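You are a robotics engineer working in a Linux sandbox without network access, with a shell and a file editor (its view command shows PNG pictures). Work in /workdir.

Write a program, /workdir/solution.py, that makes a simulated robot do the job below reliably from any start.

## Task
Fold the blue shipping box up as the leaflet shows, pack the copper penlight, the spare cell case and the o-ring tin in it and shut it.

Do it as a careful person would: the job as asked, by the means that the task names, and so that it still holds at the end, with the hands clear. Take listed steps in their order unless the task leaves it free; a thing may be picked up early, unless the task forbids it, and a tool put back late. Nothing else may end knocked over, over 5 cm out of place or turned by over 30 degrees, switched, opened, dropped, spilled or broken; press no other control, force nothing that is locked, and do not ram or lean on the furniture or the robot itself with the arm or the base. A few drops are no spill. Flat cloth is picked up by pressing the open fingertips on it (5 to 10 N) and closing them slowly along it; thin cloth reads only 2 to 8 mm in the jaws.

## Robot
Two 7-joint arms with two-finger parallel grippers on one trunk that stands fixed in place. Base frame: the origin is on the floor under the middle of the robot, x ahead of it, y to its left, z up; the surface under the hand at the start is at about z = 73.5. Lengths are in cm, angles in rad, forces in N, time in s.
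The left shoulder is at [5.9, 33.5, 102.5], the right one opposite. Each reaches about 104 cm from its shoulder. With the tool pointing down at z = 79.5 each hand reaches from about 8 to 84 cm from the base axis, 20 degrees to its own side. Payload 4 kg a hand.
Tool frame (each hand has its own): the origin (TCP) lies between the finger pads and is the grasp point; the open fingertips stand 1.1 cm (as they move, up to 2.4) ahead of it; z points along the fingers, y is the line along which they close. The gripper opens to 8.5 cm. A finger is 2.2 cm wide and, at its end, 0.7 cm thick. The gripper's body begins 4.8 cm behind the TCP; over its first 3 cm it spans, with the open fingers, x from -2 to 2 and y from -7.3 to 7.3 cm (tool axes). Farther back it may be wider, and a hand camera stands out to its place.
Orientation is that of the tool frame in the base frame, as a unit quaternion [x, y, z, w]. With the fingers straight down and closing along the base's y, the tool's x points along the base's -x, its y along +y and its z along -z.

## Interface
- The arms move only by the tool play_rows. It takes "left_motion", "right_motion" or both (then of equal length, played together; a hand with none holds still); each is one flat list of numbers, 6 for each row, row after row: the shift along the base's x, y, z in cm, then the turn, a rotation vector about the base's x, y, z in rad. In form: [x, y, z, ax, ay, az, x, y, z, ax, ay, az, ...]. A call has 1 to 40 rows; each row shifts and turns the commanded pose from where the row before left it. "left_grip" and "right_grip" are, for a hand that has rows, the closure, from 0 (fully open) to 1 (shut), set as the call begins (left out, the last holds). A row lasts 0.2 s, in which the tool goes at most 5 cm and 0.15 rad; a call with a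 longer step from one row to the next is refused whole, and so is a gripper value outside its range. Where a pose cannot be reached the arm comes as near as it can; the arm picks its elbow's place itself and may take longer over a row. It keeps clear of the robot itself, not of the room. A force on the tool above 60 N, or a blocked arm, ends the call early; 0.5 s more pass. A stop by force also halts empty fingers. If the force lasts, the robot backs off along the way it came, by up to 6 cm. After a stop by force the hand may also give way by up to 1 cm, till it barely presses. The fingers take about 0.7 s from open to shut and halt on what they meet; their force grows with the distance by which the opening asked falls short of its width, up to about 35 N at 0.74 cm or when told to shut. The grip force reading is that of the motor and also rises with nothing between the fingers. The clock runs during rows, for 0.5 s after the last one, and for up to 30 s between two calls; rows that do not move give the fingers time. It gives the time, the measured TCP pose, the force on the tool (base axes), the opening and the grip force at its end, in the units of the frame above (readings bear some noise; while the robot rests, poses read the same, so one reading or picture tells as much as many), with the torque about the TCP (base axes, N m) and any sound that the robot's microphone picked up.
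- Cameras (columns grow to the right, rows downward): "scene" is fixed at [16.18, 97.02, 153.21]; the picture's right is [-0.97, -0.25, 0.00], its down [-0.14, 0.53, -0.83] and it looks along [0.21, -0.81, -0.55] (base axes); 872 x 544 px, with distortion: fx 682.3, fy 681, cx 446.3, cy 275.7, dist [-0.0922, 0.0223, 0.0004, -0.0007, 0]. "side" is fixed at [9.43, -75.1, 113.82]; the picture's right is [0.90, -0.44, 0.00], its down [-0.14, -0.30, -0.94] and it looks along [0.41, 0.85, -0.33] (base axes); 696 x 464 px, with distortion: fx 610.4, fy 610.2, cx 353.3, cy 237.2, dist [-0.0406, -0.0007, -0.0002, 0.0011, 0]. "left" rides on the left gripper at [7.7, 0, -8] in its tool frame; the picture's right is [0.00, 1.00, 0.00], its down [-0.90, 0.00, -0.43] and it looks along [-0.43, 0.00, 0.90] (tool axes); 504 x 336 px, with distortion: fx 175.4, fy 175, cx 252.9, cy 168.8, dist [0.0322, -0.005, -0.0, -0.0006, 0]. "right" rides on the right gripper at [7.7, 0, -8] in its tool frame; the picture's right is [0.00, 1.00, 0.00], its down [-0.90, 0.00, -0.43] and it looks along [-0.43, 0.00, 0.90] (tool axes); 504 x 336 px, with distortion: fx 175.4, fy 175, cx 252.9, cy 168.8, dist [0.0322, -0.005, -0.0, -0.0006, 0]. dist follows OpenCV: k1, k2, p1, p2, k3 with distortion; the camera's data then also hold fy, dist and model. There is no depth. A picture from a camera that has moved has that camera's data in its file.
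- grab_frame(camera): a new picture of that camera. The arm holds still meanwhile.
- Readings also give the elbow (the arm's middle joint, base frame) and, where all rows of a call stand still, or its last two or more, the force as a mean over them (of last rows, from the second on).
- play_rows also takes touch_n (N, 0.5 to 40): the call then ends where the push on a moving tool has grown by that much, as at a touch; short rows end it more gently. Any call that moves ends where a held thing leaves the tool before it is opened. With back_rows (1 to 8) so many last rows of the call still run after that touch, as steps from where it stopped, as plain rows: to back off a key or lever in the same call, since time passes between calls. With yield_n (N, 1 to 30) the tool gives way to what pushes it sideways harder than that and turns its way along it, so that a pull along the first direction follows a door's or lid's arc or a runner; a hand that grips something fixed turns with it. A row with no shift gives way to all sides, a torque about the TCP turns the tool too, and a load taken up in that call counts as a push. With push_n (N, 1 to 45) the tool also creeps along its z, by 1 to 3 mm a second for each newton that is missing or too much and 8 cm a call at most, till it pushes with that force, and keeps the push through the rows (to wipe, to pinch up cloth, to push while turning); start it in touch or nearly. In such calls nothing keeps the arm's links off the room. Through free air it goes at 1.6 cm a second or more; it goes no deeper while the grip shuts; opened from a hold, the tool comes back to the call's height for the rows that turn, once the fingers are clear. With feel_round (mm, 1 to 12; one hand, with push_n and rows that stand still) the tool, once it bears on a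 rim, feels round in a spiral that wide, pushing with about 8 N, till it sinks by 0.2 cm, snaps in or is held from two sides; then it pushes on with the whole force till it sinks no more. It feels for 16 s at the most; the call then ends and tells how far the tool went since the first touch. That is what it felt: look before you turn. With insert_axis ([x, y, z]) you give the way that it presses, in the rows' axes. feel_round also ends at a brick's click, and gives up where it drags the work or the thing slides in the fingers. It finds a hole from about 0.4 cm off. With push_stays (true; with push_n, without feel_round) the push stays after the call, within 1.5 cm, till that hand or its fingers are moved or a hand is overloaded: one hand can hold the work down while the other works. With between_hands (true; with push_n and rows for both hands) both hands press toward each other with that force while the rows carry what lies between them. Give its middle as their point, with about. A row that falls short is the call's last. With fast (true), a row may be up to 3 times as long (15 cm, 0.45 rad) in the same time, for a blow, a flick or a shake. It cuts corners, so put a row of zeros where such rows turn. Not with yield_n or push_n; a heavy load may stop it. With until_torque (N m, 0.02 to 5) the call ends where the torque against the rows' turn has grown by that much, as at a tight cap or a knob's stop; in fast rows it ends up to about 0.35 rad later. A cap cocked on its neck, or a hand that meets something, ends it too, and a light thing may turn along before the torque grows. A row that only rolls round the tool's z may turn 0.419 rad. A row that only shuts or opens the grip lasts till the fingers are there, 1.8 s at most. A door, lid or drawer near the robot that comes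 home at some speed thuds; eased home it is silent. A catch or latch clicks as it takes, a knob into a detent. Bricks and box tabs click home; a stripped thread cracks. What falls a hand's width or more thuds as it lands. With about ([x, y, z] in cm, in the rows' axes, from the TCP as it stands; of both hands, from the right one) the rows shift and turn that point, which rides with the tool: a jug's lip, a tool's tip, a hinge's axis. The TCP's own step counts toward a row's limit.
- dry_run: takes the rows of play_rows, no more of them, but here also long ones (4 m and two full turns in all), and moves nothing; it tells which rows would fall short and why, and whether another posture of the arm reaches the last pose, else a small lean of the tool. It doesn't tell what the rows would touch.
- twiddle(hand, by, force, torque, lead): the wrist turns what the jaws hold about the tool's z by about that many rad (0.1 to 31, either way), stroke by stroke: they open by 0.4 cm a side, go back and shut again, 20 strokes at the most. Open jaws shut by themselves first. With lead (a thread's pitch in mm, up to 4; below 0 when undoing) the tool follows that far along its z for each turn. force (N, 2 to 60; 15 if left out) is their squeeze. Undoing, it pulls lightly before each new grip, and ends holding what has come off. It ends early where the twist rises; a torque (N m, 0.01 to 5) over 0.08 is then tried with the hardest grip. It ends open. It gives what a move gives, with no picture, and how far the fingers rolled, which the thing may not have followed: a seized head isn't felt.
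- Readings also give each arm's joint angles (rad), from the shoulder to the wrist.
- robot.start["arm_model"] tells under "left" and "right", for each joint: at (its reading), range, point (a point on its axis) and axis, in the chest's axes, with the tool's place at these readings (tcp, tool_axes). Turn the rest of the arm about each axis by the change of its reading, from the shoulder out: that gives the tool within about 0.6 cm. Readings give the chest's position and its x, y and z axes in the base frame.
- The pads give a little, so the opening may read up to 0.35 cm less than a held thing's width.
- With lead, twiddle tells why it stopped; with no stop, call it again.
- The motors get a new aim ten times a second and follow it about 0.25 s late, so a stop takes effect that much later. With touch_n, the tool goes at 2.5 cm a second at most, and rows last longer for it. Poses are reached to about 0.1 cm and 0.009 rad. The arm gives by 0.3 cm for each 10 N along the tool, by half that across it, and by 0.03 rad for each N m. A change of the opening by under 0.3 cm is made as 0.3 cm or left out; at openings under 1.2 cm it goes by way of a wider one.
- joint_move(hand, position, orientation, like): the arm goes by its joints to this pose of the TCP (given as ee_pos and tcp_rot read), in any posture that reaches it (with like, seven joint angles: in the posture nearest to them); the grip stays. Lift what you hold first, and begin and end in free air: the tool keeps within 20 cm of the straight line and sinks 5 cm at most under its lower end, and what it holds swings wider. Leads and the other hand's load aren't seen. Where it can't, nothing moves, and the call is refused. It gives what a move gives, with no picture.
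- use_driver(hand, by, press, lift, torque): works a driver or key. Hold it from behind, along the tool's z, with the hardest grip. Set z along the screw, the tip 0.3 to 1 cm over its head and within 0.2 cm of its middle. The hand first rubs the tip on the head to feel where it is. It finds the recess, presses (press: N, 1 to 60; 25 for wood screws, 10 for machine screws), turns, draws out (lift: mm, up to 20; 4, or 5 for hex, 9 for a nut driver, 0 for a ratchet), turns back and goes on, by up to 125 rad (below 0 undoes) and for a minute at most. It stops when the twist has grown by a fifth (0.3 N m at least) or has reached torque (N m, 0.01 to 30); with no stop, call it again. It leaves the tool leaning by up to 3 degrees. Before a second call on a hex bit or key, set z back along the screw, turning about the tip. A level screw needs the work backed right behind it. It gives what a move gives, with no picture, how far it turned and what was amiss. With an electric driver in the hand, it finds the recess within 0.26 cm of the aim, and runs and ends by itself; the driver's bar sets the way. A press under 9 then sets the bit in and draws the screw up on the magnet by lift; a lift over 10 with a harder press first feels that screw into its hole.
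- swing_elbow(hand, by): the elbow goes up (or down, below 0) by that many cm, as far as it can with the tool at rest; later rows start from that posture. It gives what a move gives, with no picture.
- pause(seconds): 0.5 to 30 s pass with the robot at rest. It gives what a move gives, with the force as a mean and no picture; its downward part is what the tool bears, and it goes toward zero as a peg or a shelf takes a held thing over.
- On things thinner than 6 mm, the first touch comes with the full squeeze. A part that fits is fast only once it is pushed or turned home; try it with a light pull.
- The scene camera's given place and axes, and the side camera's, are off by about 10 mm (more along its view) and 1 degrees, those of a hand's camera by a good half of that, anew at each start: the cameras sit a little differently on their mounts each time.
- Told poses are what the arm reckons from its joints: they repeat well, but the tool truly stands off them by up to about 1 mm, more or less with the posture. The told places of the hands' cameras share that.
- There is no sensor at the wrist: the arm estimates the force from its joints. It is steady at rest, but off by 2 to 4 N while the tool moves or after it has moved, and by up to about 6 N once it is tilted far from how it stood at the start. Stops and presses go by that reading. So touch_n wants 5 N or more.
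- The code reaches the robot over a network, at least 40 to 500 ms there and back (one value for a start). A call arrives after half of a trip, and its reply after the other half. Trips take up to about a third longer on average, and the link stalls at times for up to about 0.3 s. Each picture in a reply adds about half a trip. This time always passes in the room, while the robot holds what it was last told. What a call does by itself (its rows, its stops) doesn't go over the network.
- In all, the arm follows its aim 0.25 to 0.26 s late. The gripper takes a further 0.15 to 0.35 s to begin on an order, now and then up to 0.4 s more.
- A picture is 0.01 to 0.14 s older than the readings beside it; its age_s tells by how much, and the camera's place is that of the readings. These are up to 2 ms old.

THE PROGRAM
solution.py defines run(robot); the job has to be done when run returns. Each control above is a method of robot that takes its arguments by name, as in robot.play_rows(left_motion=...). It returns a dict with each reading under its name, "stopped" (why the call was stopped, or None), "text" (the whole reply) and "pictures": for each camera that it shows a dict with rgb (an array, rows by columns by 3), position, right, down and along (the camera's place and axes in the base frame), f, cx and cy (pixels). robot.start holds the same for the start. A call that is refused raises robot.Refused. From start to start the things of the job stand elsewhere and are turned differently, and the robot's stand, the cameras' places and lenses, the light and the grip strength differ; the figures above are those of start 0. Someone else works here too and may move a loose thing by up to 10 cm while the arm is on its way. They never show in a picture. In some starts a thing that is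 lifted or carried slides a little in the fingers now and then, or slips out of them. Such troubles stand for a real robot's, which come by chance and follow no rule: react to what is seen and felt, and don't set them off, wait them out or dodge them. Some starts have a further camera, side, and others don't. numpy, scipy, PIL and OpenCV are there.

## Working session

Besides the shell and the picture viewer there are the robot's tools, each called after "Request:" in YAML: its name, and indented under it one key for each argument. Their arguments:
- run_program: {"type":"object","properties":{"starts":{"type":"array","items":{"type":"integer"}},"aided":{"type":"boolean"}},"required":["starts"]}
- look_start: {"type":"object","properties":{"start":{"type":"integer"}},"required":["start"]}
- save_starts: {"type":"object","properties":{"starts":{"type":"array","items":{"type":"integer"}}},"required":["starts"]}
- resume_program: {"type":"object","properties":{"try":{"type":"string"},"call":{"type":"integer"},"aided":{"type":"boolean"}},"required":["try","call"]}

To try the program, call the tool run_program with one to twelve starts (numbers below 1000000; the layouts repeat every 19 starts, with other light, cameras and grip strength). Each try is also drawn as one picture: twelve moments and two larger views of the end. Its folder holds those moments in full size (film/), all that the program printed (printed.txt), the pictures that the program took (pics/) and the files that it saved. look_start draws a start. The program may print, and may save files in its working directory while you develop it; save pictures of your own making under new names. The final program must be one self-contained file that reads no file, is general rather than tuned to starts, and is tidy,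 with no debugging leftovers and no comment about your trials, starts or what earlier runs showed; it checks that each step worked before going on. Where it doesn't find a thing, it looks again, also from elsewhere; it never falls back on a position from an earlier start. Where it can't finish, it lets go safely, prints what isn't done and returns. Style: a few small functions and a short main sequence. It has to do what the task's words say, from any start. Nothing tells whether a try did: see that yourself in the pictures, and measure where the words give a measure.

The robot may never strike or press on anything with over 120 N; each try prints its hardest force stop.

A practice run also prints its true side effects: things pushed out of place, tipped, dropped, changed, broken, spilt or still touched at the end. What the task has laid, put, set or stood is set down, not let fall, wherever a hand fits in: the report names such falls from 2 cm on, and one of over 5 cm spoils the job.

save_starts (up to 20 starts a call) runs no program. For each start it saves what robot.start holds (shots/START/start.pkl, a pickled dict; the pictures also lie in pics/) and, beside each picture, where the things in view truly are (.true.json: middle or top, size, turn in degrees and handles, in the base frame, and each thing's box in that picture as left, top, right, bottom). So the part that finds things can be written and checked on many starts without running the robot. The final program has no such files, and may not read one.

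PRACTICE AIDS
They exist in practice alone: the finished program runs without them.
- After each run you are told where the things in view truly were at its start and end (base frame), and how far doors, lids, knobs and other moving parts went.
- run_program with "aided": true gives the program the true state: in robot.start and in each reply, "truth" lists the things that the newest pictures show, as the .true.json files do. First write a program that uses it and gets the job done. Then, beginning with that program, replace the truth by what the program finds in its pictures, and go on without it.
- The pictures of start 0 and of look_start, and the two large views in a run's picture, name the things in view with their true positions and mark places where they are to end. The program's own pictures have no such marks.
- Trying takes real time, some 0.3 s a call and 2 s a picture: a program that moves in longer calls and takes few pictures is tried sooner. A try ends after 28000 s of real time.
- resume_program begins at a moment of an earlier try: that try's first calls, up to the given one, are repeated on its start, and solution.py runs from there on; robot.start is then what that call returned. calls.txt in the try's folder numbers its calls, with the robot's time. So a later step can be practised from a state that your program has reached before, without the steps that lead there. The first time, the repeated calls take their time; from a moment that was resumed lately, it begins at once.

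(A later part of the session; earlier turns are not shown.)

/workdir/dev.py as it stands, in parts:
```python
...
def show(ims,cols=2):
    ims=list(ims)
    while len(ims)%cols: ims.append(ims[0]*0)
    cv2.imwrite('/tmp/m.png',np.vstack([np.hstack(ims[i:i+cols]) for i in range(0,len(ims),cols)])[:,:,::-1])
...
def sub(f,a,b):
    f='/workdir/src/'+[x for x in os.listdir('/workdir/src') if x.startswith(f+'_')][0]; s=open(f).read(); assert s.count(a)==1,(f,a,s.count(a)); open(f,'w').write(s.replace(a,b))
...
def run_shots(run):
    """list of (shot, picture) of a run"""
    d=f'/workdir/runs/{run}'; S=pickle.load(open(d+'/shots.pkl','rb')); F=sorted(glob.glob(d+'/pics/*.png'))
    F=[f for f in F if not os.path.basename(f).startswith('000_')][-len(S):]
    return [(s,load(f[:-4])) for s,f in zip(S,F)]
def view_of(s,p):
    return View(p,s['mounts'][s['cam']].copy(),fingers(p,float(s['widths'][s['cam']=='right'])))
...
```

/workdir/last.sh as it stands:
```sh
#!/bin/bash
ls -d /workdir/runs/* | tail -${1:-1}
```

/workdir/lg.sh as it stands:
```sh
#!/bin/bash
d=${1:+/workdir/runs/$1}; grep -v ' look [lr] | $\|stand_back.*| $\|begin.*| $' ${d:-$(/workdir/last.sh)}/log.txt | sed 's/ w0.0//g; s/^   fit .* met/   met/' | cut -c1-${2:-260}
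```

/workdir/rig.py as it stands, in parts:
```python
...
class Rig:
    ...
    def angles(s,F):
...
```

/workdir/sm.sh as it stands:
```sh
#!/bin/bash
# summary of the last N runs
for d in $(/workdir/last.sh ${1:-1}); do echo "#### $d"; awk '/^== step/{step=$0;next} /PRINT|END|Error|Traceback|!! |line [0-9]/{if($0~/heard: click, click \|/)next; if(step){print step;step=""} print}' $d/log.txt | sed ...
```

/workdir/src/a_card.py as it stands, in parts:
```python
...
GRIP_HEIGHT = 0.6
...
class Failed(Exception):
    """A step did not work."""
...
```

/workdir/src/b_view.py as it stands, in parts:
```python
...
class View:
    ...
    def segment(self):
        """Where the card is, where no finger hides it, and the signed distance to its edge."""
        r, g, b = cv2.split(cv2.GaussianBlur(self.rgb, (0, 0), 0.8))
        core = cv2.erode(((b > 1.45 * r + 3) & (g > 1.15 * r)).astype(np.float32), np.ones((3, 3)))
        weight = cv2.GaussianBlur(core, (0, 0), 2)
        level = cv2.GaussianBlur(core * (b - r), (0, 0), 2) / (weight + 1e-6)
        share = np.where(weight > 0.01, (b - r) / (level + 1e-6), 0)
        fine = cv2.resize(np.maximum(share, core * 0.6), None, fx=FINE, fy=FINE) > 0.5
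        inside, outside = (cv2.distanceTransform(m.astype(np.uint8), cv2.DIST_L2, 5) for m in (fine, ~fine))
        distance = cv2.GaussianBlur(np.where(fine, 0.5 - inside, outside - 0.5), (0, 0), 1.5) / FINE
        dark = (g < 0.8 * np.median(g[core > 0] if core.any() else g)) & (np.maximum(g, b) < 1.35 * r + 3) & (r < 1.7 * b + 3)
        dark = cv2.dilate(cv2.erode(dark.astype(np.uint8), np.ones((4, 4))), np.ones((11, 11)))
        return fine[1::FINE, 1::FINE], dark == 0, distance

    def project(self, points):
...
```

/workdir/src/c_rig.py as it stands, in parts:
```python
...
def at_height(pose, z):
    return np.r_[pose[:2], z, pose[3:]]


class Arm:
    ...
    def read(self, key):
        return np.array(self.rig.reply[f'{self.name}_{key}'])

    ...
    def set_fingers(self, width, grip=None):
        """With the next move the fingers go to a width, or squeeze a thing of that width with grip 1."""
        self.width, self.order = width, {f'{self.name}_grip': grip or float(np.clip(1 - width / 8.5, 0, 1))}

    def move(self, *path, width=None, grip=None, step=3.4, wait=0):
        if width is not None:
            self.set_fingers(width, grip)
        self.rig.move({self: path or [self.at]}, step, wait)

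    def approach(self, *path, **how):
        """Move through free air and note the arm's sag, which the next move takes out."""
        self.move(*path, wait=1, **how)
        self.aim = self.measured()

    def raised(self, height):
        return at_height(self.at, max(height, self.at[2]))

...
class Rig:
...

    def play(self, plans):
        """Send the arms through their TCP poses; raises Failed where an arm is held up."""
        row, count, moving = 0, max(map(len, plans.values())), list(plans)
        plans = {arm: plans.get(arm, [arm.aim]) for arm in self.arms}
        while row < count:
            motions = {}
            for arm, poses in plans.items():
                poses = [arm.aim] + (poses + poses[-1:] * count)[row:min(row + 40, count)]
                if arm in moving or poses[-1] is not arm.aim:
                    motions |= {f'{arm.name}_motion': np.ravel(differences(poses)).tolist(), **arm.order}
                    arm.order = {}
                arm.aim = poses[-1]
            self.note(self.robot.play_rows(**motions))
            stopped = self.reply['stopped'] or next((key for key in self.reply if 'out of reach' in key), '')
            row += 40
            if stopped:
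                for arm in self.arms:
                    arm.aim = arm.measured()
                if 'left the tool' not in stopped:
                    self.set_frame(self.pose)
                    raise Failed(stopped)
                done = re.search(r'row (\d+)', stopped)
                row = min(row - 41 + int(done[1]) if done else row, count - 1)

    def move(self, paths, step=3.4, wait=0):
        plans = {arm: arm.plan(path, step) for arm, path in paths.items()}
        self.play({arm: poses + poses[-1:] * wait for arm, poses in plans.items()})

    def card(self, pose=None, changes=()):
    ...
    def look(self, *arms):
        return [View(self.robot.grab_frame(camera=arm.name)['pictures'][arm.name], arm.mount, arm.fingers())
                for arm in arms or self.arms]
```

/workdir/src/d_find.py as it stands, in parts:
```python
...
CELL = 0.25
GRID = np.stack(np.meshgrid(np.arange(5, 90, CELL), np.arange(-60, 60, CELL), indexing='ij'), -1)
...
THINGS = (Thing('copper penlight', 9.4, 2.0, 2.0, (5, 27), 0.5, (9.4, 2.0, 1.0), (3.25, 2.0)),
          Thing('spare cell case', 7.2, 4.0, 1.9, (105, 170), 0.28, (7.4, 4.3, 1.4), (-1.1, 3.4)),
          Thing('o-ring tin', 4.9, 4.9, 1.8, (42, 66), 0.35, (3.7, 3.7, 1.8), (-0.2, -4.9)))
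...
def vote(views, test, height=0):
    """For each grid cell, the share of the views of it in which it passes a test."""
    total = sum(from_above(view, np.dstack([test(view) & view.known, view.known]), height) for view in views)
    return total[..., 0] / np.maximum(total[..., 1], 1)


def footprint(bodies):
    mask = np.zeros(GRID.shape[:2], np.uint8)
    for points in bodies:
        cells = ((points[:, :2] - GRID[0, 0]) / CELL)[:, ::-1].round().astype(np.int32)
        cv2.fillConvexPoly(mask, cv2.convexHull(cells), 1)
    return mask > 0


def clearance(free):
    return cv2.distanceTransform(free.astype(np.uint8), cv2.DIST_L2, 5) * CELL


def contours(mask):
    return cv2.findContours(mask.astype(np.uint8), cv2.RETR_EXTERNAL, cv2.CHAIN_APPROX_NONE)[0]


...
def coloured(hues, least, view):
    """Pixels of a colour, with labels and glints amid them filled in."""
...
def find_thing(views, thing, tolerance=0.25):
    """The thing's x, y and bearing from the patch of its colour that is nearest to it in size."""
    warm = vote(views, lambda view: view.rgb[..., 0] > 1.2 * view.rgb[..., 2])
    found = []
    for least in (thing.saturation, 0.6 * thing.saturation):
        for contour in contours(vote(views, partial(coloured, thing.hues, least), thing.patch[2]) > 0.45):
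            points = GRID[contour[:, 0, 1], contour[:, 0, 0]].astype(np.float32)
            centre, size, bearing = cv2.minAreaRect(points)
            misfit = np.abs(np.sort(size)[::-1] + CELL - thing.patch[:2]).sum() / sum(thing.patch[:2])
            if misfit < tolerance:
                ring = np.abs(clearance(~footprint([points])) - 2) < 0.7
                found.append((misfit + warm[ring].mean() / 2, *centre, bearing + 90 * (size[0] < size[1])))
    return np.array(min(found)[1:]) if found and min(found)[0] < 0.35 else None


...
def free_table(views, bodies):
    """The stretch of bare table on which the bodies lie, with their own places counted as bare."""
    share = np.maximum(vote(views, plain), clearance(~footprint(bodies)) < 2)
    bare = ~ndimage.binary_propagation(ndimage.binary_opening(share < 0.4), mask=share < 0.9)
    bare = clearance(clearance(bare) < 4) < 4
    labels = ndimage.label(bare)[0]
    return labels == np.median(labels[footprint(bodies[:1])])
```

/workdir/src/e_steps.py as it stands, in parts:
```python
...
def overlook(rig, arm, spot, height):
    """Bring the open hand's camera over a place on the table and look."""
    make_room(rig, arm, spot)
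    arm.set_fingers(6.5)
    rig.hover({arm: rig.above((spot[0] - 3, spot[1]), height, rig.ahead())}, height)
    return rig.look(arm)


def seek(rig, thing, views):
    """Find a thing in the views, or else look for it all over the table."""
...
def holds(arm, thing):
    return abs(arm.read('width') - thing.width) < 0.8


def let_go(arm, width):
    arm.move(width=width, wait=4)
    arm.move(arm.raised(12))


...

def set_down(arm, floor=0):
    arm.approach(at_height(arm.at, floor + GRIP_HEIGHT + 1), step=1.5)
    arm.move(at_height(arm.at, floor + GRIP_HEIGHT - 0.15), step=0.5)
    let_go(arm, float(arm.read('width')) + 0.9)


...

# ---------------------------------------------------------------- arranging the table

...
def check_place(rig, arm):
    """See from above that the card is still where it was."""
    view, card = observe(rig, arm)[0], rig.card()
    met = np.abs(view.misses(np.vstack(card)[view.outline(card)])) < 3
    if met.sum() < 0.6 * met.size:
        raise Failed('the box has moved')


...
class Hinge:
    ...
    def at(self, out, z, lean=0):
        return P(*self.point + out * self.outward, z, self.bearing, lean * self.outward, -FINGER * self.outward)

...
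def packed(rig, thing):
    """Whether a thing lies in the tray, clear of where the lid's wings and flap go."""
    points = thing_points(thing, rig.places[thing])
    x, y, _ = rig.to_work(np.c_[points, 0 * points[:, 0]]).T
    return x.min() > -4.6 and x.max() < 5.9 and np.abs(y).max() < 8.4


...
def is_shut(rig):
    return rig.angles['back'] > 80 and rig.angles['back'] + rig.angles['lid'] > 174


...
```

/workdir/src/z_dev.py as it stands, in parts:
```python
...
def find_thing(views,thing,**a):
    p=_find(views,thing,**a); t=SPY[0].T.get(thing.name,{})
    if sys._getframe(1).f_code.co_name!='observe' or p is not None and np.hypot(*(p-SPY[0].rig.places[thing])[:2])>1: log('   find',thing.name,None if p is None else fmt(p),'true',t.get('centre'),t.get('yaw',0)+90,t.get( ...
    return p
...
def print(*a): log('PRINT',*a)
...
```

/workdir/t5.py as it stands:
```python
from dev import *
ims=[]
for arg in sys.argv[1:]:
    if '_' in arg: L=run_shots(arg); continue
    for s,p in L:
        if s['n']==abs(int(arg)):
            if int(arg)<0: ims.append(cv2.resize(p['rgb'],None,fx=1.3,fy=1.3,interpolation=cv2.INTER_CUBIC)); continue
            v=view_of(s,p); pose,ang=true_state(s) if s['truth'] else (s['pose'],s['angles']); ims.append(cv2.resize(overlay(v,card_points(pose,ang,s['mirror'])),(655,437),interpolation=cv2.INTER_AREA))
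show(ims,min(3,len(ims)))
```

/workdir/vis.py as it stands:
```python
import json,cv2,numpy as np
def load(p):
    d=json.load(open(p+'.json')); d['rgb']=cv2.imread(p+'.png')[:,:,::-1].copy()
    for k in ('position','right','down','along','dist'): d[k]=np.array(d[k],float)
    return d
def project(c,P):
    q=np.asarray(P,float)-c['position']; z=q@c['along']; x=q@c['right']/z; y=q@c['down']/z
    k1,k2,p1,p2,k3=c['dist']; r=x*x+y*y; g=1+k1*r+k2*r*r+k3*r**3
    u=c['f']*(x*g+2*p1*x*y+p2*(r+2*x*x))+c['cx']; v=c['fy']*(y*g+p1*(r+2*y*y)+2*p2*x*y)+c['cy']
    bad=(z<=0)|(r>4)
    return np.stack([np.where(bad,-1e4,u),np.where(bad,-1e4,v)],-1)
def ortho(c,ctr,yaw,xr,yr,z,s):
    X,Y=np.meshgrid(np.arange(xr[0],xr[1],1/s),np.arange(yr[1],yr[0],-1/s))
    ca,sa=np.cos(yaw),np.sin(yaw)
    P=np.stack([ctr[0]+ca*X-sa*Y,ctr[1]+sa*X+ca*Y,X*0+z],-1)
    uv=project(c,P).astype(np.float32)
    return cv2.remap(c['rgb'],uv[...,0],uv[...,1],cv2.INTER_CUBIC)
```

Request:
run_program:
  starts: [44,46]
  aided: true

```text
start 44: the program ran to its end; ended at 861 s after 369 calls; force stops 1, the hardest at 60 N; side effects: none; picture: runs/058_start44/film.png
truly, at the start (base frame, cm): blue shipping box middle [50.8, 3.2, 73.6], turned -123.0 degrees; copper penlight middle [56.7, 22.5, 74.5], turned 31.0 degrees; blue shipping box inside top [51.0, 3.1, 73.8], turned -123.0 degrees; spare cell case middle [55.0, -21.2, 74.4], turned 101.0 degrees; o-ring tin middle [69.7, -28.1, 74.4], turned 164.0 degrees; lamp thumb nut middle [51.5, -50.0, 82.3], turned -90.0 degrees; ribbed parts rest middle [50.0, -36.5, 74.1], turned -90.0 degrees; burnt board middle [60.5, -36.5, 74.9], turned -90.0 degrees; blue shipping box wall top middle [41.3, 9.4, 73.6],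 turned to -0.0 degrees (shut 90.0, open 0.0); blue shipping box inner wall middle [39.1, 10.8, 73.6], turned to -0.0 degrees (shut 90.0, open 0.0); blue shipping box right lid wing middle [59.3, -14.7, 73.6], turned to 0.0 degrees (shut 90.0, open 0.0); blue shipping box front wall middle [43.6, 7.9, 73.6], turned to -0.0 degrees (shut 90.0, open 0.0); blue shipping box left front ear middle [49.7, 17.7, 73.6], turned to -0.0 degrees (shut 90.0, open 0.0); blue shipping box right back ear middle [51.7, -11.1, 73.6], turned to 0.0 degrees (shut 90.0, open 0.0); front frame middle [51.5, -55.0, 81.1], turned -90.0 degrees; cover pane middle [51.5, -55.0, 80.4], turned -90.0 degrees
truly, at the end (base frame, cm): blue shipping box middle [45.0, 10.4, 73.6], turned -180.0 degrees; copper penlight middle [43.0, 6.7, 74.8], turned 93.0 degrees; blue shipping box inside top [45.0, 10.2, 73.8], turned -180.0 degrees; spare cell case middle [41.9, 11.5, 74.7], turned 92.0 degrees; o-ring tin middle [49.8, 10.8, 74.7], turned 18.0 degrees; blue shipping box wall top middle [44.9, 16.2, 78.5], turned to 79.4 degrees (shut 90.0, open 0.0); blue shipping box lid middle [45.0, 9.7, 78.1], turned to 95.7 degrees (shut 90.0, open 0.0); blue shipping box inner wall middle [44.9, 15.8, 76.2], turned to 99.6 degrees (shut 90.0, open 0.0); blue shipping box front wall middle [44.9, 16.5, 76.1], turned to 89.5 degrees (shut 90.0, open 0.0); blue shipping box lid flap middle [44.9, 15.4, 75.8], turned to 83.9 degrees (shut 90.0, open 0.0); blue shipping box left front ear middle [51.1, 16.2, 76.0], turned to 89.6 degrees (shut 90.0, open 0.0); blue shipping box right front ear middle [38.7, 16.2, 76.0], turned to 89.6 degrees (shut 90.0, open 0.0); blue shipping box left lid wing middle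 [53.7, 9.9, 76.3], turned to 89.7 degrees (shut 90.0, open 0.0); blue shipping box right lid wing middle [36.2, 9.8, 76.3], turned to 88.9 degrees (shut 90.0, open 0.0); blue shipping box left side middle [54.1, 10.4, 76.1], turned to 90.3 degrees (shut 90.0, open 0.0); blue shipping box right side middle [35.8, 10.3, 76.1], turned to 90.3 degrees (shut 90.0, open 0.0)
truly, parts that move: blue shipping box wall top turns from 90 (shut) to 0 (open) degrees: -0 at the start, -0 to 82.1 on the way, 79.4 at the end; blue shipping box inner wall turns from 90 (shut) to 0 (open) degrees: -0 at the start, -0 to 136.2 on the way, 99.6 at the end; blue shipping box right lid wing turns from 90 (shut) to 0 (open) degrees: 0 at the start, 0 to 157.9 on the way, 88.9 at the end; blue shipping box front wall turns from 90 (shut) to 0 (open) degrees: -0 at the start, -0.1 to 91.4 on the way, 89.5 at the end; blue shipping box left front ear turns from 90 (shut) to 0 (open) degrees: -0 at the start, -17.7 to 157.6 on the way, 89.6 at the end; blue shipping box right back ear turns from 90 (shut) to 0 (open) degrees: 0 at the start, -17 to 157.9 on the way, 89.4 at the end; blue shipping box right front ear turns from 90 (shut) to 0 (open) degrees: -0 at the start, -17 to 160.3 on the way, 89.6 at the end; blue shipping box right side turns from 90 (shut) to 0 (open) degrees: 0 at the start, 0 to 142.1 on the way, 90.3 at the end

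start 46: the program ran to its end; ended at 803 s after 321 calls; force stops 0; side effects: none; picture: runs/058_start46/film.png
truly, at the start (base frame, cm): blue shipping box middle [36.0, 1.2, 73.6], turned -93.0 degrees; copper penlight middle [51.9, 26.6, 74.5], turned -28.0 degrees; blue shipping box inside top [36.2, 1.1, 73.8], turned -93.0 degrees; spare cell case middle [53.7, -16.6, 74.4], turned 51.0 degrees; o-ring tin middle [25.7, -17.3, 74.4], turned -113.0 degrees; blue shipping box right lid wing middle [52.4, -10.1, 73.6], turned to 0.0 degrees (shut 90.0, open 0.0); blue shipping box right back ear middle [44.0, -10.8, 73.6], turned to 0.0 degrees (shut 90.0, open 0.0); burnt board middle [50.5, -31.5, 74.9], turned -90.0 degrees; ribbed parts rest middle [40.0, -31.5, 74.1], turned -90.0 degrees; blue shipping box right side middle [35.5, -10.4, 73.6], turned to 0.0 degrees (shut 90.0, open 0.0); blue shipping box lid middle [52.7, 0.3, 73.6], turned to -0.0 degrees (shut 90.0, open 0.0); yellow fuse middle [45.5, 39.5, 75.6], turned -90.0 degrees; blue shipping box back wall middle [44.6, 0.7, 73.6], turned to -0.0 degrees (shut 90.0, open 0.0); blue shipping box lid flap middle [60.2, 0.0, 73.6], turned to 0.0 degrees (shut 90.0, open 0.0); blue shipping box left back ear middle [45.1, 12.3, 73.6], turned to 0.0 degrees (shut 90.0, open 0.0); fuse stand middle [45.5, 39.5, 74.2], turned -90.0 degrees
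truly, at the end (base frame, cm): blue shipping box middle [39.6, 14.3, 73.6], turned -178.0 degrees; copper penlight middle [37.9, 10.5, 74.8], turned 97.0 degrees; blue shipping box inside top [39.6, 14.1, 73.8], turned -178.0 degrees; spare cell case middle [35.9, 15.2, 74.7], turned 93.0 degrees; o-ring tin middle [44.5, 14.7, 74.7], turned -81.0 degrees; blue shipping box wall top middle [39.4, 20.1, 78.5], turned to 79.0 degrees (shut 90.0, open 0.0); blue shipping box lid middle [39.6, 13.6, 78.3], turned to 94.2 degrees (shut 90.0, open 0.0); blue shipping box inner wall middle [39.4, 19.8, 76.2], turned to 100.0 degrees (shut 90.0, open 0.0); blue shipping box lid flap middle [39.4, 19.3, 76.2], turned to 85.6 degrees (shut 90.0, open 0.0); blue shipping box front wall middle [39.4, 20.5, 76.1], turned to 89.5 degrees (shut 90.0, open 0.0); blue shipping box left front ear middle [45.6, 20.3, 76.0], turned to 89.6 degrees (shut 90.0, open 0.0); blue shipping box right front ear middle [33.2, 19.9, 76.0], turned to 89.6 degrees (shut 90.0, open 0.0); blue shipping box left lid wing middle [48.3, 14.1, 76.5], turned to 90.9 degrees (shut 90.0, open 0.0); blue shipping box right lid wing middle [30.9, 13.5, 76.5], turned to 89.1 degrees (shut 90.0, open 0.0); blue shipping box left side middle [48.7, 14.6, 76.1], turned to 90.1 degrees (shut 90.0, open 0.0); blue shipping box right side middle [30.4, 14.0, 76.1], turned to 90.1 degrees (shut 90.0, open 0.0)
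truly, parts that move: blue shipping box right lid wing turns from 90 (shut) to 0 (open) degrees: 0 at the start, 0 to 157.4 on the way, 89.1 at the end; blue shipping box right back ear turns from 90 (shut) to 0 (open) degrees: 0 at the start, -16.8 to 157.6 on the way, 86.6 at the end; blue shipping box right side turns from 90 (shut) to 0 (open) degrees: 0 at the start, 0 to 142.1 on the way, 90.1 at the end; blue shipping box lid turns from 90 (shut) to 0 (open) degrees: -0 at the start, -0.2 to 94.2 on the way, 94.2 at the end; blue shipping box back wall turns from 90 (shut) to 0 (open) degrees: -0 at the start, -1.1 to 90.6 on the way, 87.5 at the end; blue shipping box lid flap turns from 90 (shut) to 0 (open) degrees: 0 at the start, 0 to 139.6 on the way, 85.6 at the end; blue shipping box left back ear turns from 90 (shut) to 0 (open) degrees: 0 at the start, -19.4 to 159 on the way, 87 at the end; blue shipping box left side turns from 90 (shut) to 0 (open) degrees: 0 at the start, 0 to 143 on the way, 90.1 at the end
```

```bash
cd /workdir; ./sm.sh 2
```

```text
#### /workdir/runs/058_start44
== step 8 call 137 lock the front wall
[153] 391s raise_front_wall f:-6.31,-2.57,1.70 F 1,-1,1 w3.4 e36 !! stopped: stopped in row 2 (left hand): the held thing left the tool | FW=86 TOP=10 IW=122 fS=88 fEf=89 nS=88
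[155] 394s raise_front_wall f:-6.41,-2.54,1.92 F 2,0,0 w2.4 e31 !! stopped: stopped in row 3 (left hand): the held thing left the tool | box -0.0,-0.0 -1 FW=90 IW=136 nEf=90
== step 12 call 205 raise the back wall
[210] 510s raise_back_wall b:22.58,-0.07,0.25 F 0,-0,-2 e10 !! stopped: stopped in row 8 (left hand): the force on the tool passed its limit at 60 N  | box -0.1,-0.0 -0 TOP=80 FLAP=88
PRINT raise the back wall: stopped in row 8 (left hand): the force on the tool passed its limit at 60 N 
[367] 861s
#### /workdir/runs/058_start46
== step 8 call 137 lock the front wall
[153] 426s raise_front_wall f:-6.26,-2.63,1.56 F 3,-1,1 w3.1 e35 !! stopped: stopped in row 2 (left hand): the held thing left the tool | box 0.1,-0.0 -0 FW=87 TOP=10 IW=128 fS=89 fEf=89 nS=89
== step 14 call 243 pack the spare cell case
[252] 651s carry b:24.26,-16.37,6.68 F 1,1,2 e10 !! stopped: stopped in row 6 (right hand): the held thing left the tool | 
PRINT pack the spare cell case: the spare cell case slipped out
[319] 802s
```

```bash
cd /workdir && ./lg.sh 058_start44 190 | sed -n '/== step 12/,/== step 13/p' | head -12; grep '^\[20[6-9]\]\|^\[21[4-9]\]' runs/058_start44/log.txt | cut -c1-150; ./lg.sh 058_start44 150 | sed -n '/== step 13/,$p' | grep -v 'set_down\|  met' ; cat runs/058_start46/printed.txt
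```

```text
== step 12 call 205 raise the back wall
[206] 504s begin f:-5.52,0.04,11.96 F 2,0,-1 e22 b:24.70,-0.07,11.99 F -1,-1,1 e10 | box 0.3,-0.0 -0
[210] 510s raise_back_wall b:22.58,-0.07,0.25 F 0,-0,-2 e10 !! stopped: stopped in row 8 (left hand): the force on the tool passed its limit at 60 N (the readings are from after the stop); t
PRINT raise the back wall: stopped in row 8 (left hand): the force on the tool passed its limit at 60 N (the readings are from after the stop); the commanded pose is now the measured one
[211] 512s stand_back f:-5.15,-0.02,19.83 F 1,1,1 e10 b:24.85,-0.05,19.97 F -0,-1,2 e8 | box -0.3,-0.0 -0 FLAP=78
[212] 518s inspect f:-5.14,0.06,19.99 F 1,0,1 e10 | 
[213] 523s inspect b:24.90,-0.07,19.95 F 1,-0,-1 e9 | 
[214] 524s inspect f:-5.11,-0.02,23.04 F 2,1,0 e9 b:24.75,-0.07,22.99 F 0,-2,-0 e8 | 
   met 0.86
   err -0.11,-0.09 0.1 BW -2/-0 LID 3/-0
[217] 531s begin b:25.04,-0.12,22.96 F 0,-1,1 e7 | box -0.1,-0.1 -0
[223] 543s raise_back_wall (oth -2,-0,26) b:22.29,0.06,-0.04 F 12,-1,3 e8 | FLAP=94
[206] 504s begin f:-5.52,0.04,11.96 F 2,0,-1 w0.0 e22 b:24.70,-0.07,11.99 F -1,-1,1 w0.0 e10 | box 0.3,-0.0 -0
[207] 0s observe look r | 
[208] 506s begin f:-5.58,0.02,6.50 F 2,-1,0 w0.0 e23 b:24.73,-0.02,0.61 F -0,-2,2 w0.0 e10 | 
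[209] 508s begin f:-5.43,0.04,5.13 F -2,1,22 w0.0 e23 | 
[214] 524s inspect f:-5.11,-0.02,23.04 F 2,1,0 w0.0 e9 b:24.75,-0.07,22.99 F 0,-2,-0 w0.0 e8 | 
[215] 0s observe look l | 
[216] 0s observe look r | 
[217] 531s begin b:25.04,-0.12,22.96 F 0,-1,1 w0.0 e7 | box -0.1,-0.1 -0
[218] 536s begin f:-4.98,-0.11,22.97 F 1,1,0 w0.0 e9 | 
[219] 538s begin f:-5.57,0.04,12.03 F 1,1,0 w0.0 e21 b:24.66,0.02,11.99 F -1,-1,1 w0.0 e8 | 
== step 13 call 234 pack the copper penlight
[235] 583s pick_up f:-4.92,-0.02,22.97 F 1,1,0 e9 | box 0.1,-0.0 -0
[236] 585s pick_up f:-11.86,-24.40,20.04 F 3,0,1 e7 | BW=44 nEb=87
[237] 586s pick_up f:-11.91,-24.45,9.03 F 3,-1,-0 w4.2 e8 | 
   find copper penlight 69.06,21.68,105.95 true [69.1, 21.5, 74.5] 107.0 0
[239] 588s pick_up f:-11.97,-24.38,0.69 F 2,0,2 w4.2 e9 | 
[240] 590s pick_up f:-11.99,-24.34,0.64 F 2,0,1 w2.3 e9 | 
[241] 591s pick_up f:-12.02,-24.27,2.12 F 0,1,-2 w2.3 e9 | 
[242] 594s carry f:3.23,2.03,6.81 F 2,1,-0 w2.3 e5 | 
[245] 598s let_go f:3.26,1.98,0.84 F 1,1,1 w3.2 e4 | 
[246] 600s let_go f:3.27,2.02,12.12 F 2,1,-0 w3.2 e5 | 
[247] 601s overlook f:-0.99,2.99,14.08 F 2,1,0 w6.6 e4 | 
   find copper penlight 42.62,6.38,0.00 true [42.8, 6.4, 74.8] 180.0 0
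   err 0.42,-0.00 -0.0
== step 14 call 251 pack the spare cell case
[252] 606s pick_up b:25.17,-0.08,20.00 F -1,0,-0 e10 | box 0.4,-0.0 0
[253] 609s pick_up b:34.38,-16.25,19.97 F 1,-1,1 e9 | 
[254] 611s pick_up b:34.39,-16.10,8.99 F 0,-2,0 w6.2 e10 | 
   find spare cell case None true [61.4, -24.4, 74.4] 222.0 0
[257] 616s overlook f:-2.04,5.80,28.01 F 2,0,0 w6.6 e3 | 
   find spare cell case None true [61.4, -24.4, 74.4] 222.0 0
[260] 621s overlook b:24.81,-0.07,19.92 F 0,-0,1 w6.2 e10 | 
[261] 622s overlook b:22.07,5.84,28.06 F 2,-2,0 w6.6 e8 | 
   find spare cell case None true [61.4, -24.4, 74.4] 222.0 0
[264] 627s overlook b:34.01,-8.15,28.10 F -1,1,-0 w6.6 e9 | 
   find spare cell case 61.44,-24.44,45.00 true [61.4, -24.4, 74.4] 222.0 0
[266] 630s pick_up b:34.00,-8.18,28.09 F 0,-1,1 w6.6 e11 | 
[267] 631s pick_up b:34.42,-16.67,19.98 F 0,-0,1 w6.6 e11 | 
[268] 633s pick_up b:34.45,-16.65,8.93 F 1,-1,1 w6.2 e12 | 
   find spare cell case None true [61.4, -24.4, 74.4] 222.0 0
[271] 637s overlook f:-2.04,5.86,28.10 F 1,1,1 w6.6 e3 | 
   find spare cell case None true [61.4, -24.4, 74.4] 222.0 0
[274] 642s overlook b:24.81,0.01,19.96 F 1,-1,2 w6.2 e10 | 
[275] 644s overlook b:22.07,5.76,28.03 F -0,-1,1 w6.6 e8 | 
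   find spare cell case None true [61.4, -24.4, 74.4] 222.0 0
[278] 647s overlook b:34.05,-8.25,28.03 F -0,1,2 w6.6 e9 | 
   find spare cell case 61.36,-24.43,41.63 true [61.4, -24.4, 74.4] 222.0 0
[280] 650s pick_up b:33.99,-8.18,28.06 F 1,-1,1 w6.6 e11 | 
[281] 652s pick_up b:34.41,-16.63,20.02 F 0,-0,1 w6.6 e11 | 
[282] 653s pick_up b:34.41,-16.61,9.02 F 1,-1,1 w6.2 e12 | 
   find spare cell case 60.97,-24.51,41.63 true [61.4, -24.4, 74.4] 222.0 0
[284] 655s pick_up b:34.55,-16.11,0.57 F 0,-1,1 w6.2 e12 | 
[285] 657s pick_up b:34.55,-16.20,0.61 F 1,0,1 w4.0 e12 | 
[286] 658s pick_up b:34.58,-16.10,2.10 F 2,-2,-0 w4.0 e12 | 
[287] 660s make_room f:-28.00,0.80,22.09 F 3,0,0 w6.6 e2 | 
[288] 664s carry b:22.05,17.92,6.85 F 0,-1,0 w4.0 e10 | 
[289] 665s carry b:11.98,18.00,6.79 F -0,-1,1 w4.0 e12 | 
[290] 667s carry b:2.05,17.97,6.78 F -0,0,2 w4.0 e12 | 
[291] 670s carry b:-1.08,3.36,6.72 F 0,-2,-1 w4.0 e8 | 
[294] 674s let_go b:-1.22,3.30,0.99 F 1,-1,6 w4.9 e9 | box -0.2,-0.0 0
[295] 676s let_go b:-1.11,3.41,11.98 F 1,-0,-1 w4.9 e8 | 
[296] 677s overlook b:-1.06,2.95,13.98 F -0,-0,-0 w6.5 e8 | 
   find copper penlight 42.74,6.38,2.39 true [42.8, 6.6, 74.8] 183.0 0
   find spare cell case 41.50,11.38,180.00 true [41.8, 11.4, 74.7] 181.0 0
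   err 0.12,0.03 0.3
== step 15 call 300 pack the o-ring tin
[301] 689s pick_up b:25.18,-0.10,20.02 F -1,-2,0 w6.5 e10 | box 0.1,0.0 -0
[302] 691s pick_up b:38.37,-24.96,19.95 F -0,-1,2 w6.5 e7 | 
[303] 693s pick_up b:38.40,-25.02,8.95 F -0,-1,-1 w7.1 e9 | 
   find o-ring tin 69.62,-28.12,90.00 true [69.7, -28.1, 74.4] 254.0 0
[305] 695s pick_up b:38.35,-24.99,0.67 F -0,-1,1 w7.1 e9 | 
[306] 697s pick_up b:38.37,-24.96,0.69 F 1,-1,0 w4.9 e9 | 
[307] 697s pick_up b:38.34,-25.01,2.11 F 1,-0,2 w4.9 e9 | 
[308] 700s make_room f:-28.06,0.96,22.00 F 1,-0,0 w6.6 e2 | 
[309] 703s carry b:22.01,16.07,6.84 F 1,1,-0 w4.9 e10 | 
[310] 705s carry b:12.03,16.09,6.85 F 1,-1,0 w4.9 e11 | 
[311] 706s carry b:1.99,16.03,6.86 F -0,1,1 w4.9 e11 | 
[312] 711s carry b:-0.26,-5.01,6.86 F -1,-1,-1 w4.9 e-0 | 
[315] 715s let_go b:-0.20,-4.92,0.77 F 0,-1,2 w5.8 e-0 | 
[316] 717s let_go b:-0.17,-4.90,12.12 F 0,-2,0 w5.8 e-0 | 
[317] 718s overlook b:-0.23,-4.95,20.00 F -1,-1,0 w6.5 e-0 | 
[318] 721s overlook b:-0.19,-4.91,19.99 F 0,0,1 w6.5 e10 | 
[319] 722s overlook b:-1.00,3.03,14.01 F -1,-2,-0 w6.5 e12 | 
   find copper penlight 42.62,6.58,2.73 true [42.8, 6.7, 74.8] 183.0 0
   find spare cell case 41.50,11.50,180.00 true [41.8, 11.5, 74.7] 182.0 0
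   find o-ring tin 49.62,10.62,90.00 true [49.7, 10.7, 74.7] 108.0 0
   err 0.11,0.05 -0.2
== step 16 call 323 shut the lid
[330] 743s shut (oth -1,1,21) b:17.16,-0.05,9.57 F 1,-0,0 e26 | 
[331] 748s shut (oth -2,1,21) b:-2.15,-0.06,9.54 F 2,-0,7 e14 | BW=90 LID=61 fEb=90
[332] 752s shut f:-4.45,0.02,6.21 F -0,-1,-0 e25 (oth 4,1,7) | FLAP=110
[333] 752s shut b:-2.66,-0.16,8.51 F 3,-0,3 e14 | LID=68 FLAP=113
[334] 753s shut f:-4.80,-0.03,6.09 F 1,-0,0 e26 | FLAP=106
[335] 754s shut b:-3.12,-0.13,7.28 F 4,-0,5 e13 | LID=78
[336] 756s shut f:-9.01,-0.03,6.22 F 2,-1,-1 e26 | FLAP=98
[337] 764s shut b:-3.68,-0.12,5.30 F 3,2,16 e14 | LID=93 FLAP=87
[338] 773s shut b:-3.70,-0.15,5.30 F 3,2,15 e14 | 
[339] 774s shut b:-3.70,-0.15,5.30 F 3,2,15 e14 | 
[340] 778s shut b:-3.62,-0.14,6.59 F -1,-2,0 e14 | BW=88 FLAP=86
[342] 787s inspect f:-5.16,-0.03,20.00 F 2,1,0 e9 | 
[343] 792s inspect b:24.85,0.03,20.16 F 0,-0,1 e10 | 
[344] 793s inspect f:-5.13,-0.02,23.04 F 0,1,0 e8 b:24.79,0.04,22.99 F -0,-2,-0 e10 | 
   err 0.16,0.21 -0.2 BW 85/88 LID 88/94
[347] 802s begin b:24.95,0.32,22.97 F 0,-1,2 e9 | box 0.2,0.2 0
[353] 814s shut (oth 1,-0,18) b:-0.62,-0.13,9.50 F 1,-1,0 e13 | nEb=89
[354] 817s shut (oth 0,-0,19) b:-3.25,-0.10,6.06 F 1,-1,3 e13 | 
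[355] 820s shut f:-4.40,-0.04,6.28 F 2,0,-0 e24 | 
[356] 821s shut b:-2.78,-0.15,8.47 F 0,1,0 e13 | 
[357] 822s shut f:-4.88,-0.04,6.12 F 2,0,0 e24 | 
[358] 823s shut b:-3.28,-0.11,7.13 F 1,1,1 e13 | 
[359] 825s shut f:-8.99,-0.05,6.24 F 2,-1,-1 e25 | 
[360] 833s shut b:-3.79,-0.15,5.26 F 2,1,13 e12 | 
[361] 842s shut b:-3.80,-0.17,5.27 F 2,1,13 e12 | 
[362] 843s shut b:-3.80,-0.18,5.27 F 2,1,13 e12 | 
[363] 847s shut b:-3.64,-0.08,6.65 F -0,-2,2 e13 | LID=96
[365] 855s inspect f:-5.16,-0.04,20.01 F 1,0,-0 e9 | 
[366] 860s inspect b:24.83,-0.02,20.16 F -1,-1,1 e10 | 
[367] 861s inspect f:-5.14,-0.06,23.05 F 2,2,1 e8 b:24.78,0.03,23.01 F 2,0,1 e10 | 
   err 0.19,-0.06 0.0 BW 85/88 LID 95/96
```

```bash
cd /workdir && ./lg.sh 058_start46 170 | sed -n '/== step 14/,/== step 15/p'; ./lg.sh 058_start46 170 | grep err | tail -9
```

```text
== step 14 call 243 pack the spare cell case
[244] 636s pick_up b:24.98,0.22,25.97 F -0,2,1 e9 | box 0.2,-0.2 -1
[245] 638s pick_up b:34.51,-16.14,20.03 F 1,2,1 e10 | 
[246] 640s pick_up b:34.55,-16.12,9.08 F 0,1,2 w6.3 e11 | 
   find spare cell case 57.84,-20.03,64.98 true [57.9, -20.1, 74.4] 246.0 0
   find spare cell case 57.84,-20.03,64.98 true [57.9, -20.1, 74.4] 246.0 0
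[248] 643s pick_up b:34.62,-17.60,0.59 F 1,2,1 w6.2 e9 | 
[249] 645s pick_up b:34.58,-17.66,0.60 F 1,1,0 w4.0 e9 | 
[250] 646s pick_up b:34.63,-17.69,2.09 F 1,0,-2 w4.0 e9 | 
[251] 649s make_room f:-27.82,-5.37,21.95 F 0,-0,-0 w6.6 e5 | 
[252] 651s carry b:24.26,-16.37,6.68 F 1,1,2 e10 !! stopped: stopped in row 6 (right hand): the held thing left the tool; the commanded pose is now the measured one | 
[253] 653s carry f:-27.83,-5.40,22.02 F 1,0,-1 w6.6 e5 b:22.05,-15.98,6.62 F 0,1,0 e9 | 
[254] 655s carry b:22.07,-16.02,19.96 F 0,1,0 w6.5 e8 | 
   find spare cell case 56.70,-15.13,87.14 true [56.7, -15.2, 74.4] 266.0 0
PRINT pack the spare cell case: the spare cell case slipped out
   met 0.96
   err -0.08,-0.10 0.4
[259] 662s pick_up b:29.33,-16.37,19.93 F 1,1,-1 w6.5 e10 | box -0.1,-0.1 -0
[260] 664s pick_up b:29.36,-16.27,8.97 F -1,0,-0 w6.2 e10 | 
   find spare cell case 56.75,-15.12,90.00 true [56.7, -15.2, 74.4] 266.0 0
[262] 666s pick_up b:29.35,-16.54,0.67 F -0,1,1 w6.2 e10 | 
[263] 669s pick_up b:29.43,-16.58,0.66 F -0,1,1 w4.0 e11 | 
[264] 670s pick_up b:29.43,-16.57,2.20 F 1,1,-1 w4.0 e11 | 
[265] 673s make_room f:-27.91,-5.39,21.97 F 0,0,-1 w6.6 e5 | 
[266] 674s carry b:22.04,-16.07,6.82 F 1,1,-1 w4.0 e10 | 
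[267] 676s carry b:12.03,-16.01,6.79 F 1,1,-1 w4.0 e9 | 
[268] 678s carry b:2.09,-16.10,6.81 F 0,1,-1 w4.0 e7 | 
[269] 681s carry b:-1.04,3.36,6.81 F 1,0,0 w4.0 e4 | 
[270] 683s set_down b:-1.02,3.32,1.94 F 0,1,0 w4.0 e4 | 
[271] 684s set_down b:-1.12,3.40,0.93 F 1,2,4 w4.0 e4 | 
[272] 686s let_go b:-1.14,3.38,0.87 F 2,0,4 w4.9 e4 | box -0.3,-0.1 1
[273] 687s let_go b:-1.14,3.45,11.99 F 0,1,-1 w4.9 e4 | 
[274] 689s overlook b:-1.10,3.06,13.94 F 3,1,-0 w6.5 e4 | 
   find copper penlight 37.62,10.31,7.13 true [37.8, 10.4, 74.8] 187.0 0
   find spare cell case 35.62,15.00,180.00 true [35.8, 15.0, 74.7] 182.0 0
   met 0.82
   err 0.07,-0.10 -0.3
== step 15 call 278 pack the o-ring tin
   err -0.02,-0.21 -0.7 fW 94/91
   err -0.08,-0.05 -0.3 FLAP 72/78
   err 0.16,-0.08 0.4 BW 44/90 LID 26/25
   err 0.16,-0.08 0.4
   err 0.22,-0.18 0.5
   err -0.08,-0.10 0.4
   err 0.07,-0.10 -0.3
   err -0.11,0.23 0.7
   err 0.15,0.01 0.4 FLAP 72/86 BW 86/88 LID 94/94
```

```bash
cd /workdir && python3 t5.py 058_start44 -255 345 346
```

```text
(no output)
```

View /tmp/m.png

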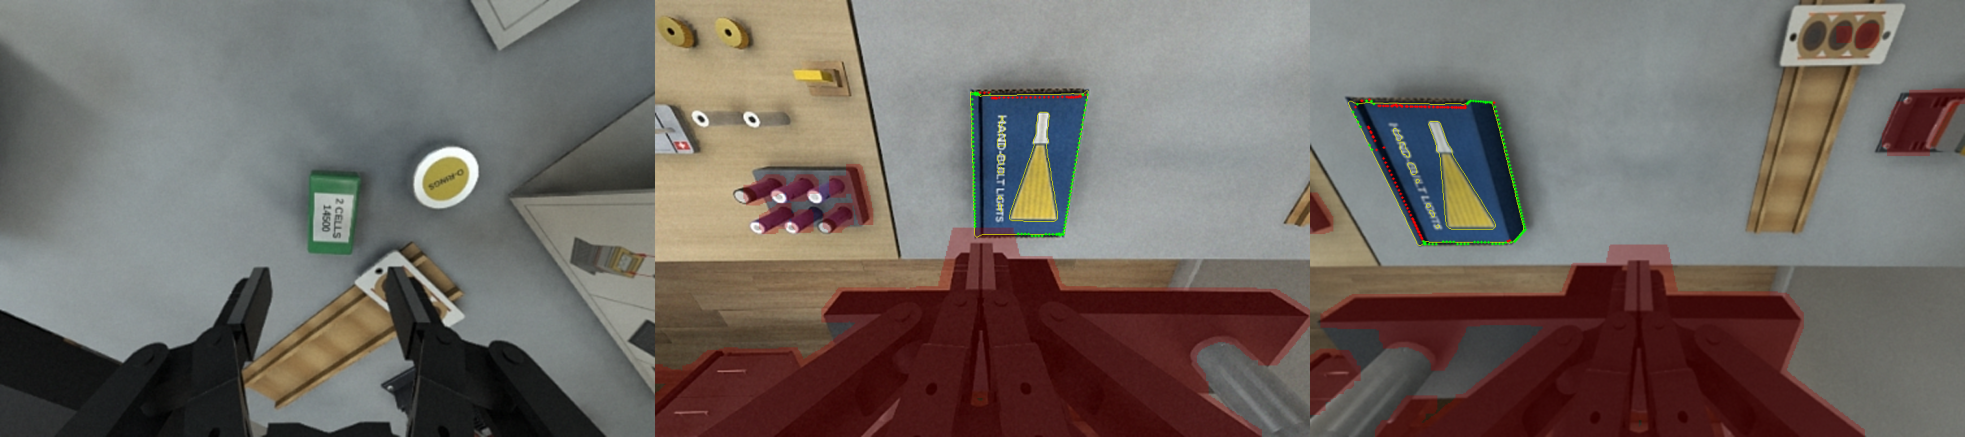

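```bash
cd /workdir && cat > /tmp/a.py <<'E'
import sys; sys.path.insert(0,'/workdir')
from dev import *
s,p=[x for x in run_shots(sys.argv[1]) if x[0]['n']==int(sys.argv[2])][0]
view=view_of(s,p); thing=THINGS[int(sys.argv[3])]
u,v=view.project(np.array(s['truth'][thing.name]['centre'])).astype(int); ims=[p['rgb']]
for k in (1,.6):
    b=p['rgb'].copy(); b[coloured(thing.hues,thing.saturation*k,view)]=(255,0,255); b[~view.known]=b[~view.known]//2+np.array([100,0,0],np.uint8); ims.append(b)
show([cv2.resize(x[max(v-55,0):v+55,max(u-55,0):u+55],None,fx=3,fy=3,interpolation=0) for x in ims],3)
print(find_thing([view],thing))
E
cp /tmp/a.py t9.py; python3 t9.py 058_start44 255 1
```

```text
None
```

View /tmp/m.png

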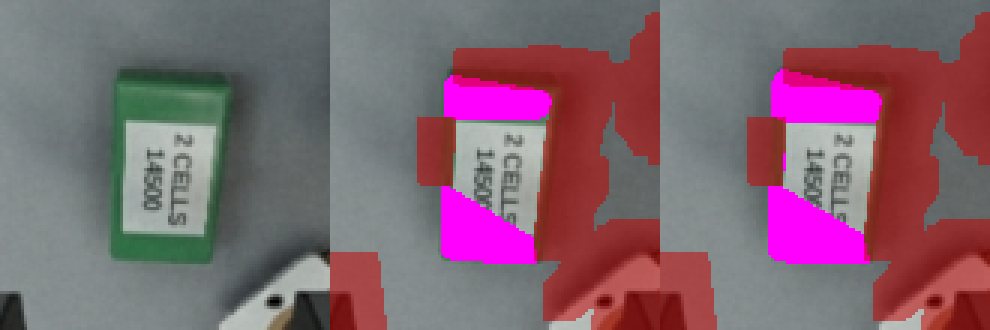

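```bash
cd /workdir && python3 - <<'E'
from dev import *
sub('b','''        dark = (g < 0.8 * np.median(g[core > 0] if core.any() else g)) & (np.maximum(g, b) < 1.35 * r + 3) & (r < 1.7 * b + 3)
''','''        shade = np.median(g[core > 0]) if core.sum() > 2000 else 0.5 * np.median(g)
        dark = (g < 0.8 * shade) & (np.maximum(g, b) < 1.35 * r + 3) & (r < 1.7 * b + 3)
''')
sub('d','''    found = []
    for least in (thing.saturation, 0.6 * thing.saturation):
        for contour in contours(vote(views, partial(coloured, thing.hues, least), thing.patch[2]) > 0.45):
            points = GRID[contour[:, 0, 1], contour[:, 0, 0]].astype(np.float32)
            centre, size, bearing = cv2.minAreaRect(points)
            misfit = np.abs(np.sort(size)[::-1] + CELL - thing.patch[:2]).sum() / sum(thing.patch[:2])
            if misfit < tolerance:
                ring = np.abs(clearance(~footprint([points])) - 2) < 0.7
                found.append((misfit + warm[ring].mean() / 2, *centre, bearing + 90 * (size[0] < size[1])))
''','''    vivid, pale = (vote(views, partial(coloured, thing.hues, share * thing.saturation), thing.patch[2]) > 0.45
                   for share in (1, 0.6))
    found = []
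    for contour in contours(vivid) + contours(pale) + contours(bridged(vivid, 2.6)):
        points = GRID[contour[:, 0, 1], contour[:, 0, 0]].astype(np.float32)
        centre, size, bearing = cv2.minAreaRect(points)
        misfit = np.abs(np.sort(size)[::-1] + CELL - thing.patch[:2]).sum() / sum(thing.patch[:2])
        if misfit < tolerance:
            ring = np.abs(clearance(~footprint([points])) - 2) < 0.7
            found.append((misfit + warm[ring].mean() / 2, *centre, bearing + 90 * (size[0] < size[1])))
''')
sub('d','''def contours(mask):''','''def bridged(mask, radius):
    """The mask with its narrow gaps filled."""
    return clearance(clearance(~mask) < radius) >= radius


def contours(mask):''')
sub('d','''    bare = ~ndimage.binary_propagation(ndimage.binary_opening(share < 0.4), mask=share < 0.9)
    bare = clearance(clearance(bare) < 4) < 4
    labels = ndimage.label(bare)[0]
''','''    taken = ndimage.binary_propagation(ndimage.binary_opening(share < 0.4), mask=share < 0.9)
    labels = ndimage.label(~bridged(taken, 4))[0]
''')
sub('e',"rig.angles['lid'] > 174","rig.angles['lid'] > 169")
E
python3 t7.py 046_start26 047_start26 048_start27 048_start41 052_start29 052_start34 058_start44 058_start46 | sed 's/np.float64//g'
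```

```text
now copper vis 143 miss 26 found 149 med [0.31 0.63] >0.7: 8 >3: 0 ang>8: 1
   miss [('046', 249), ('047', 270), ('048', 78), ('048', 84), ('052', 253), ('052', 274), ('052', 263), ('052', 281), ('052', 301), ('058', 251), ('058', 262), ('058', 265), ('058', 276), ('058', 279)] bad [('048', 23, (0.7)), ('048', 58, (1.9)), ('052', 120, (0.7)), ('052', 124, (1.0)), ('052', 136, (1.0)), ('052', 211, (0.7)), ('058', 46, (0.8)), ('058', 183, (1.6))]
now spare  vis 132 miss 18 found 161 med [0.24 0.95] >0.7: 29 >3: 1 ang>8: 21
   miss [('048', 91), ('048', 97), ('048', 75), ('052', 253), ('052', 274), ('052', 281), ('052', 301), ('058', 300), ('058', 323), ('058', 345), ('058', 346), ('058', 368), ('058', 369), ('058', 87)] bad [('046', 187, (2.8)), ('046', 249, (1.5)), ('048', 35, (1.3)), ('048', 80, (2.7)), ('048', 82, (2.3)), ('048', 88, (2.5)), ('052', 44, (1.8)), ('052', 79, (2.3)), ('052', 83, (2.1)), ('052', 89, (0.7))]
now o-ring vis 157 miss 14 found 169 med [0.16 0.  ] >0.7: 9 >3: 0 ang>8: 0
   miss [('046', 245), ('047', 270), ('052', 274), ('052', 301), ('058', 323), ('058', 345), ('058', 346), ('058', 368), ('058', 369), ('058', 236), ('058', 275), ('058', 298), ('058', 320), ('058', 321)] bad [('046', 229, (1.0)), ('046', 248, (0.9)), ('048', 12, (0.8)), ('052', 250, (0.9)), ('052', 232, (0.9)), ('058', 192, (1.0)), ('058', 220, (0.9)), ('058', 239, (0.7)), ('058', 243, (0.7))]
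```

```bash
cd /workdir && python3 - <<'E'
from dev import *
sub('c','''    def move(self, *path, width=None, grip=None, step=3.4, wait=0):
        if width is not None:
            self.set_fingers(width, grip)
        self.rig.move({self: path or [self.at]}, step, wait)
''','''    def move(self, *path, width=None, grip=None, **how):
        if width is not None:
            self.set_fingers(width, grip)
        self.rig.move({self: path or [self.at]}, **how)
''')
sub('c',"    def play(self, plans):","    def play(self, plans, **options):")
sub('c',"play_rows(**motions))","play_rows(**motions, **options))")
sub('c',"    def move(self, paths, step=3.4, wait=0):","    def move(self, paths, step=3.4, wait=0, **options):")
sub('c',"for arm, poses in plans.items()})\n","for arm, poses in plans.items()}, **options)\n")
s=open('src/e_steps.py').read()
a=s.index('def set_down('); b=s.index('# ---------------------------------------------------------------- arranging')
s=s[:a]+'''def lower(arm, floor=0):
    """Lower the held thing till it rests on something."""
    with suppress(Failed):
        arm.move(at_height(arm.at, floor + GRIP_HEIGHT - 0.15), step=0.5, touch_n=8)


def carry(rig, arm, thing, path, floor=0):
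    """Take the held thing along a path and set it down at its end; if that is barred, it is put back."""
    done = [arm.raised(path[0][2])]
    try:
        for pose in path:
            arm.approach(done[-1], pose)
            done.append(pose)
            if not holds(arm, thing):
                raise Failed(f'the {thing.name} slipped out')
        if floor:
            check_place(rig, arm)
        lower(arm, floor)
        if arm.at[2] > 3.5:
            raise Failed(f'the place for the {thing.name} is not free')
    except Failed:
        if holds(arm, thing):
            arm.move(*reversed(done))
            lower(arm)
        raise
    finally:
        let_go(arm, max(float(arm.read('width')), thing.width) + 0.9)
        seek(rig, thing, overlook(rig, arm, rig.pose, 14) if packed(rig, thing, arm.aim[0][:2]) else rig.look(arm))


'''+s[b:]
open('/tmp/try.py','w').write(s)
E
grep -n "def packed" -A20 src/e_steps.py | head -5
```

```text
459:def packed(rig, thing):
460-    """Whether a thing lies in the tray, clear of where the lid's wings and flap go."""
461-    points = thing_points(thing, rig.places[thing])
462-    x, y, _ = rig.to_work(np.c_[points, 0 * points[:, 0]]).T
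463-    return x.min() > -4.6 and x.max() < 5.9 and np.abs(y).max() < 8.4
```

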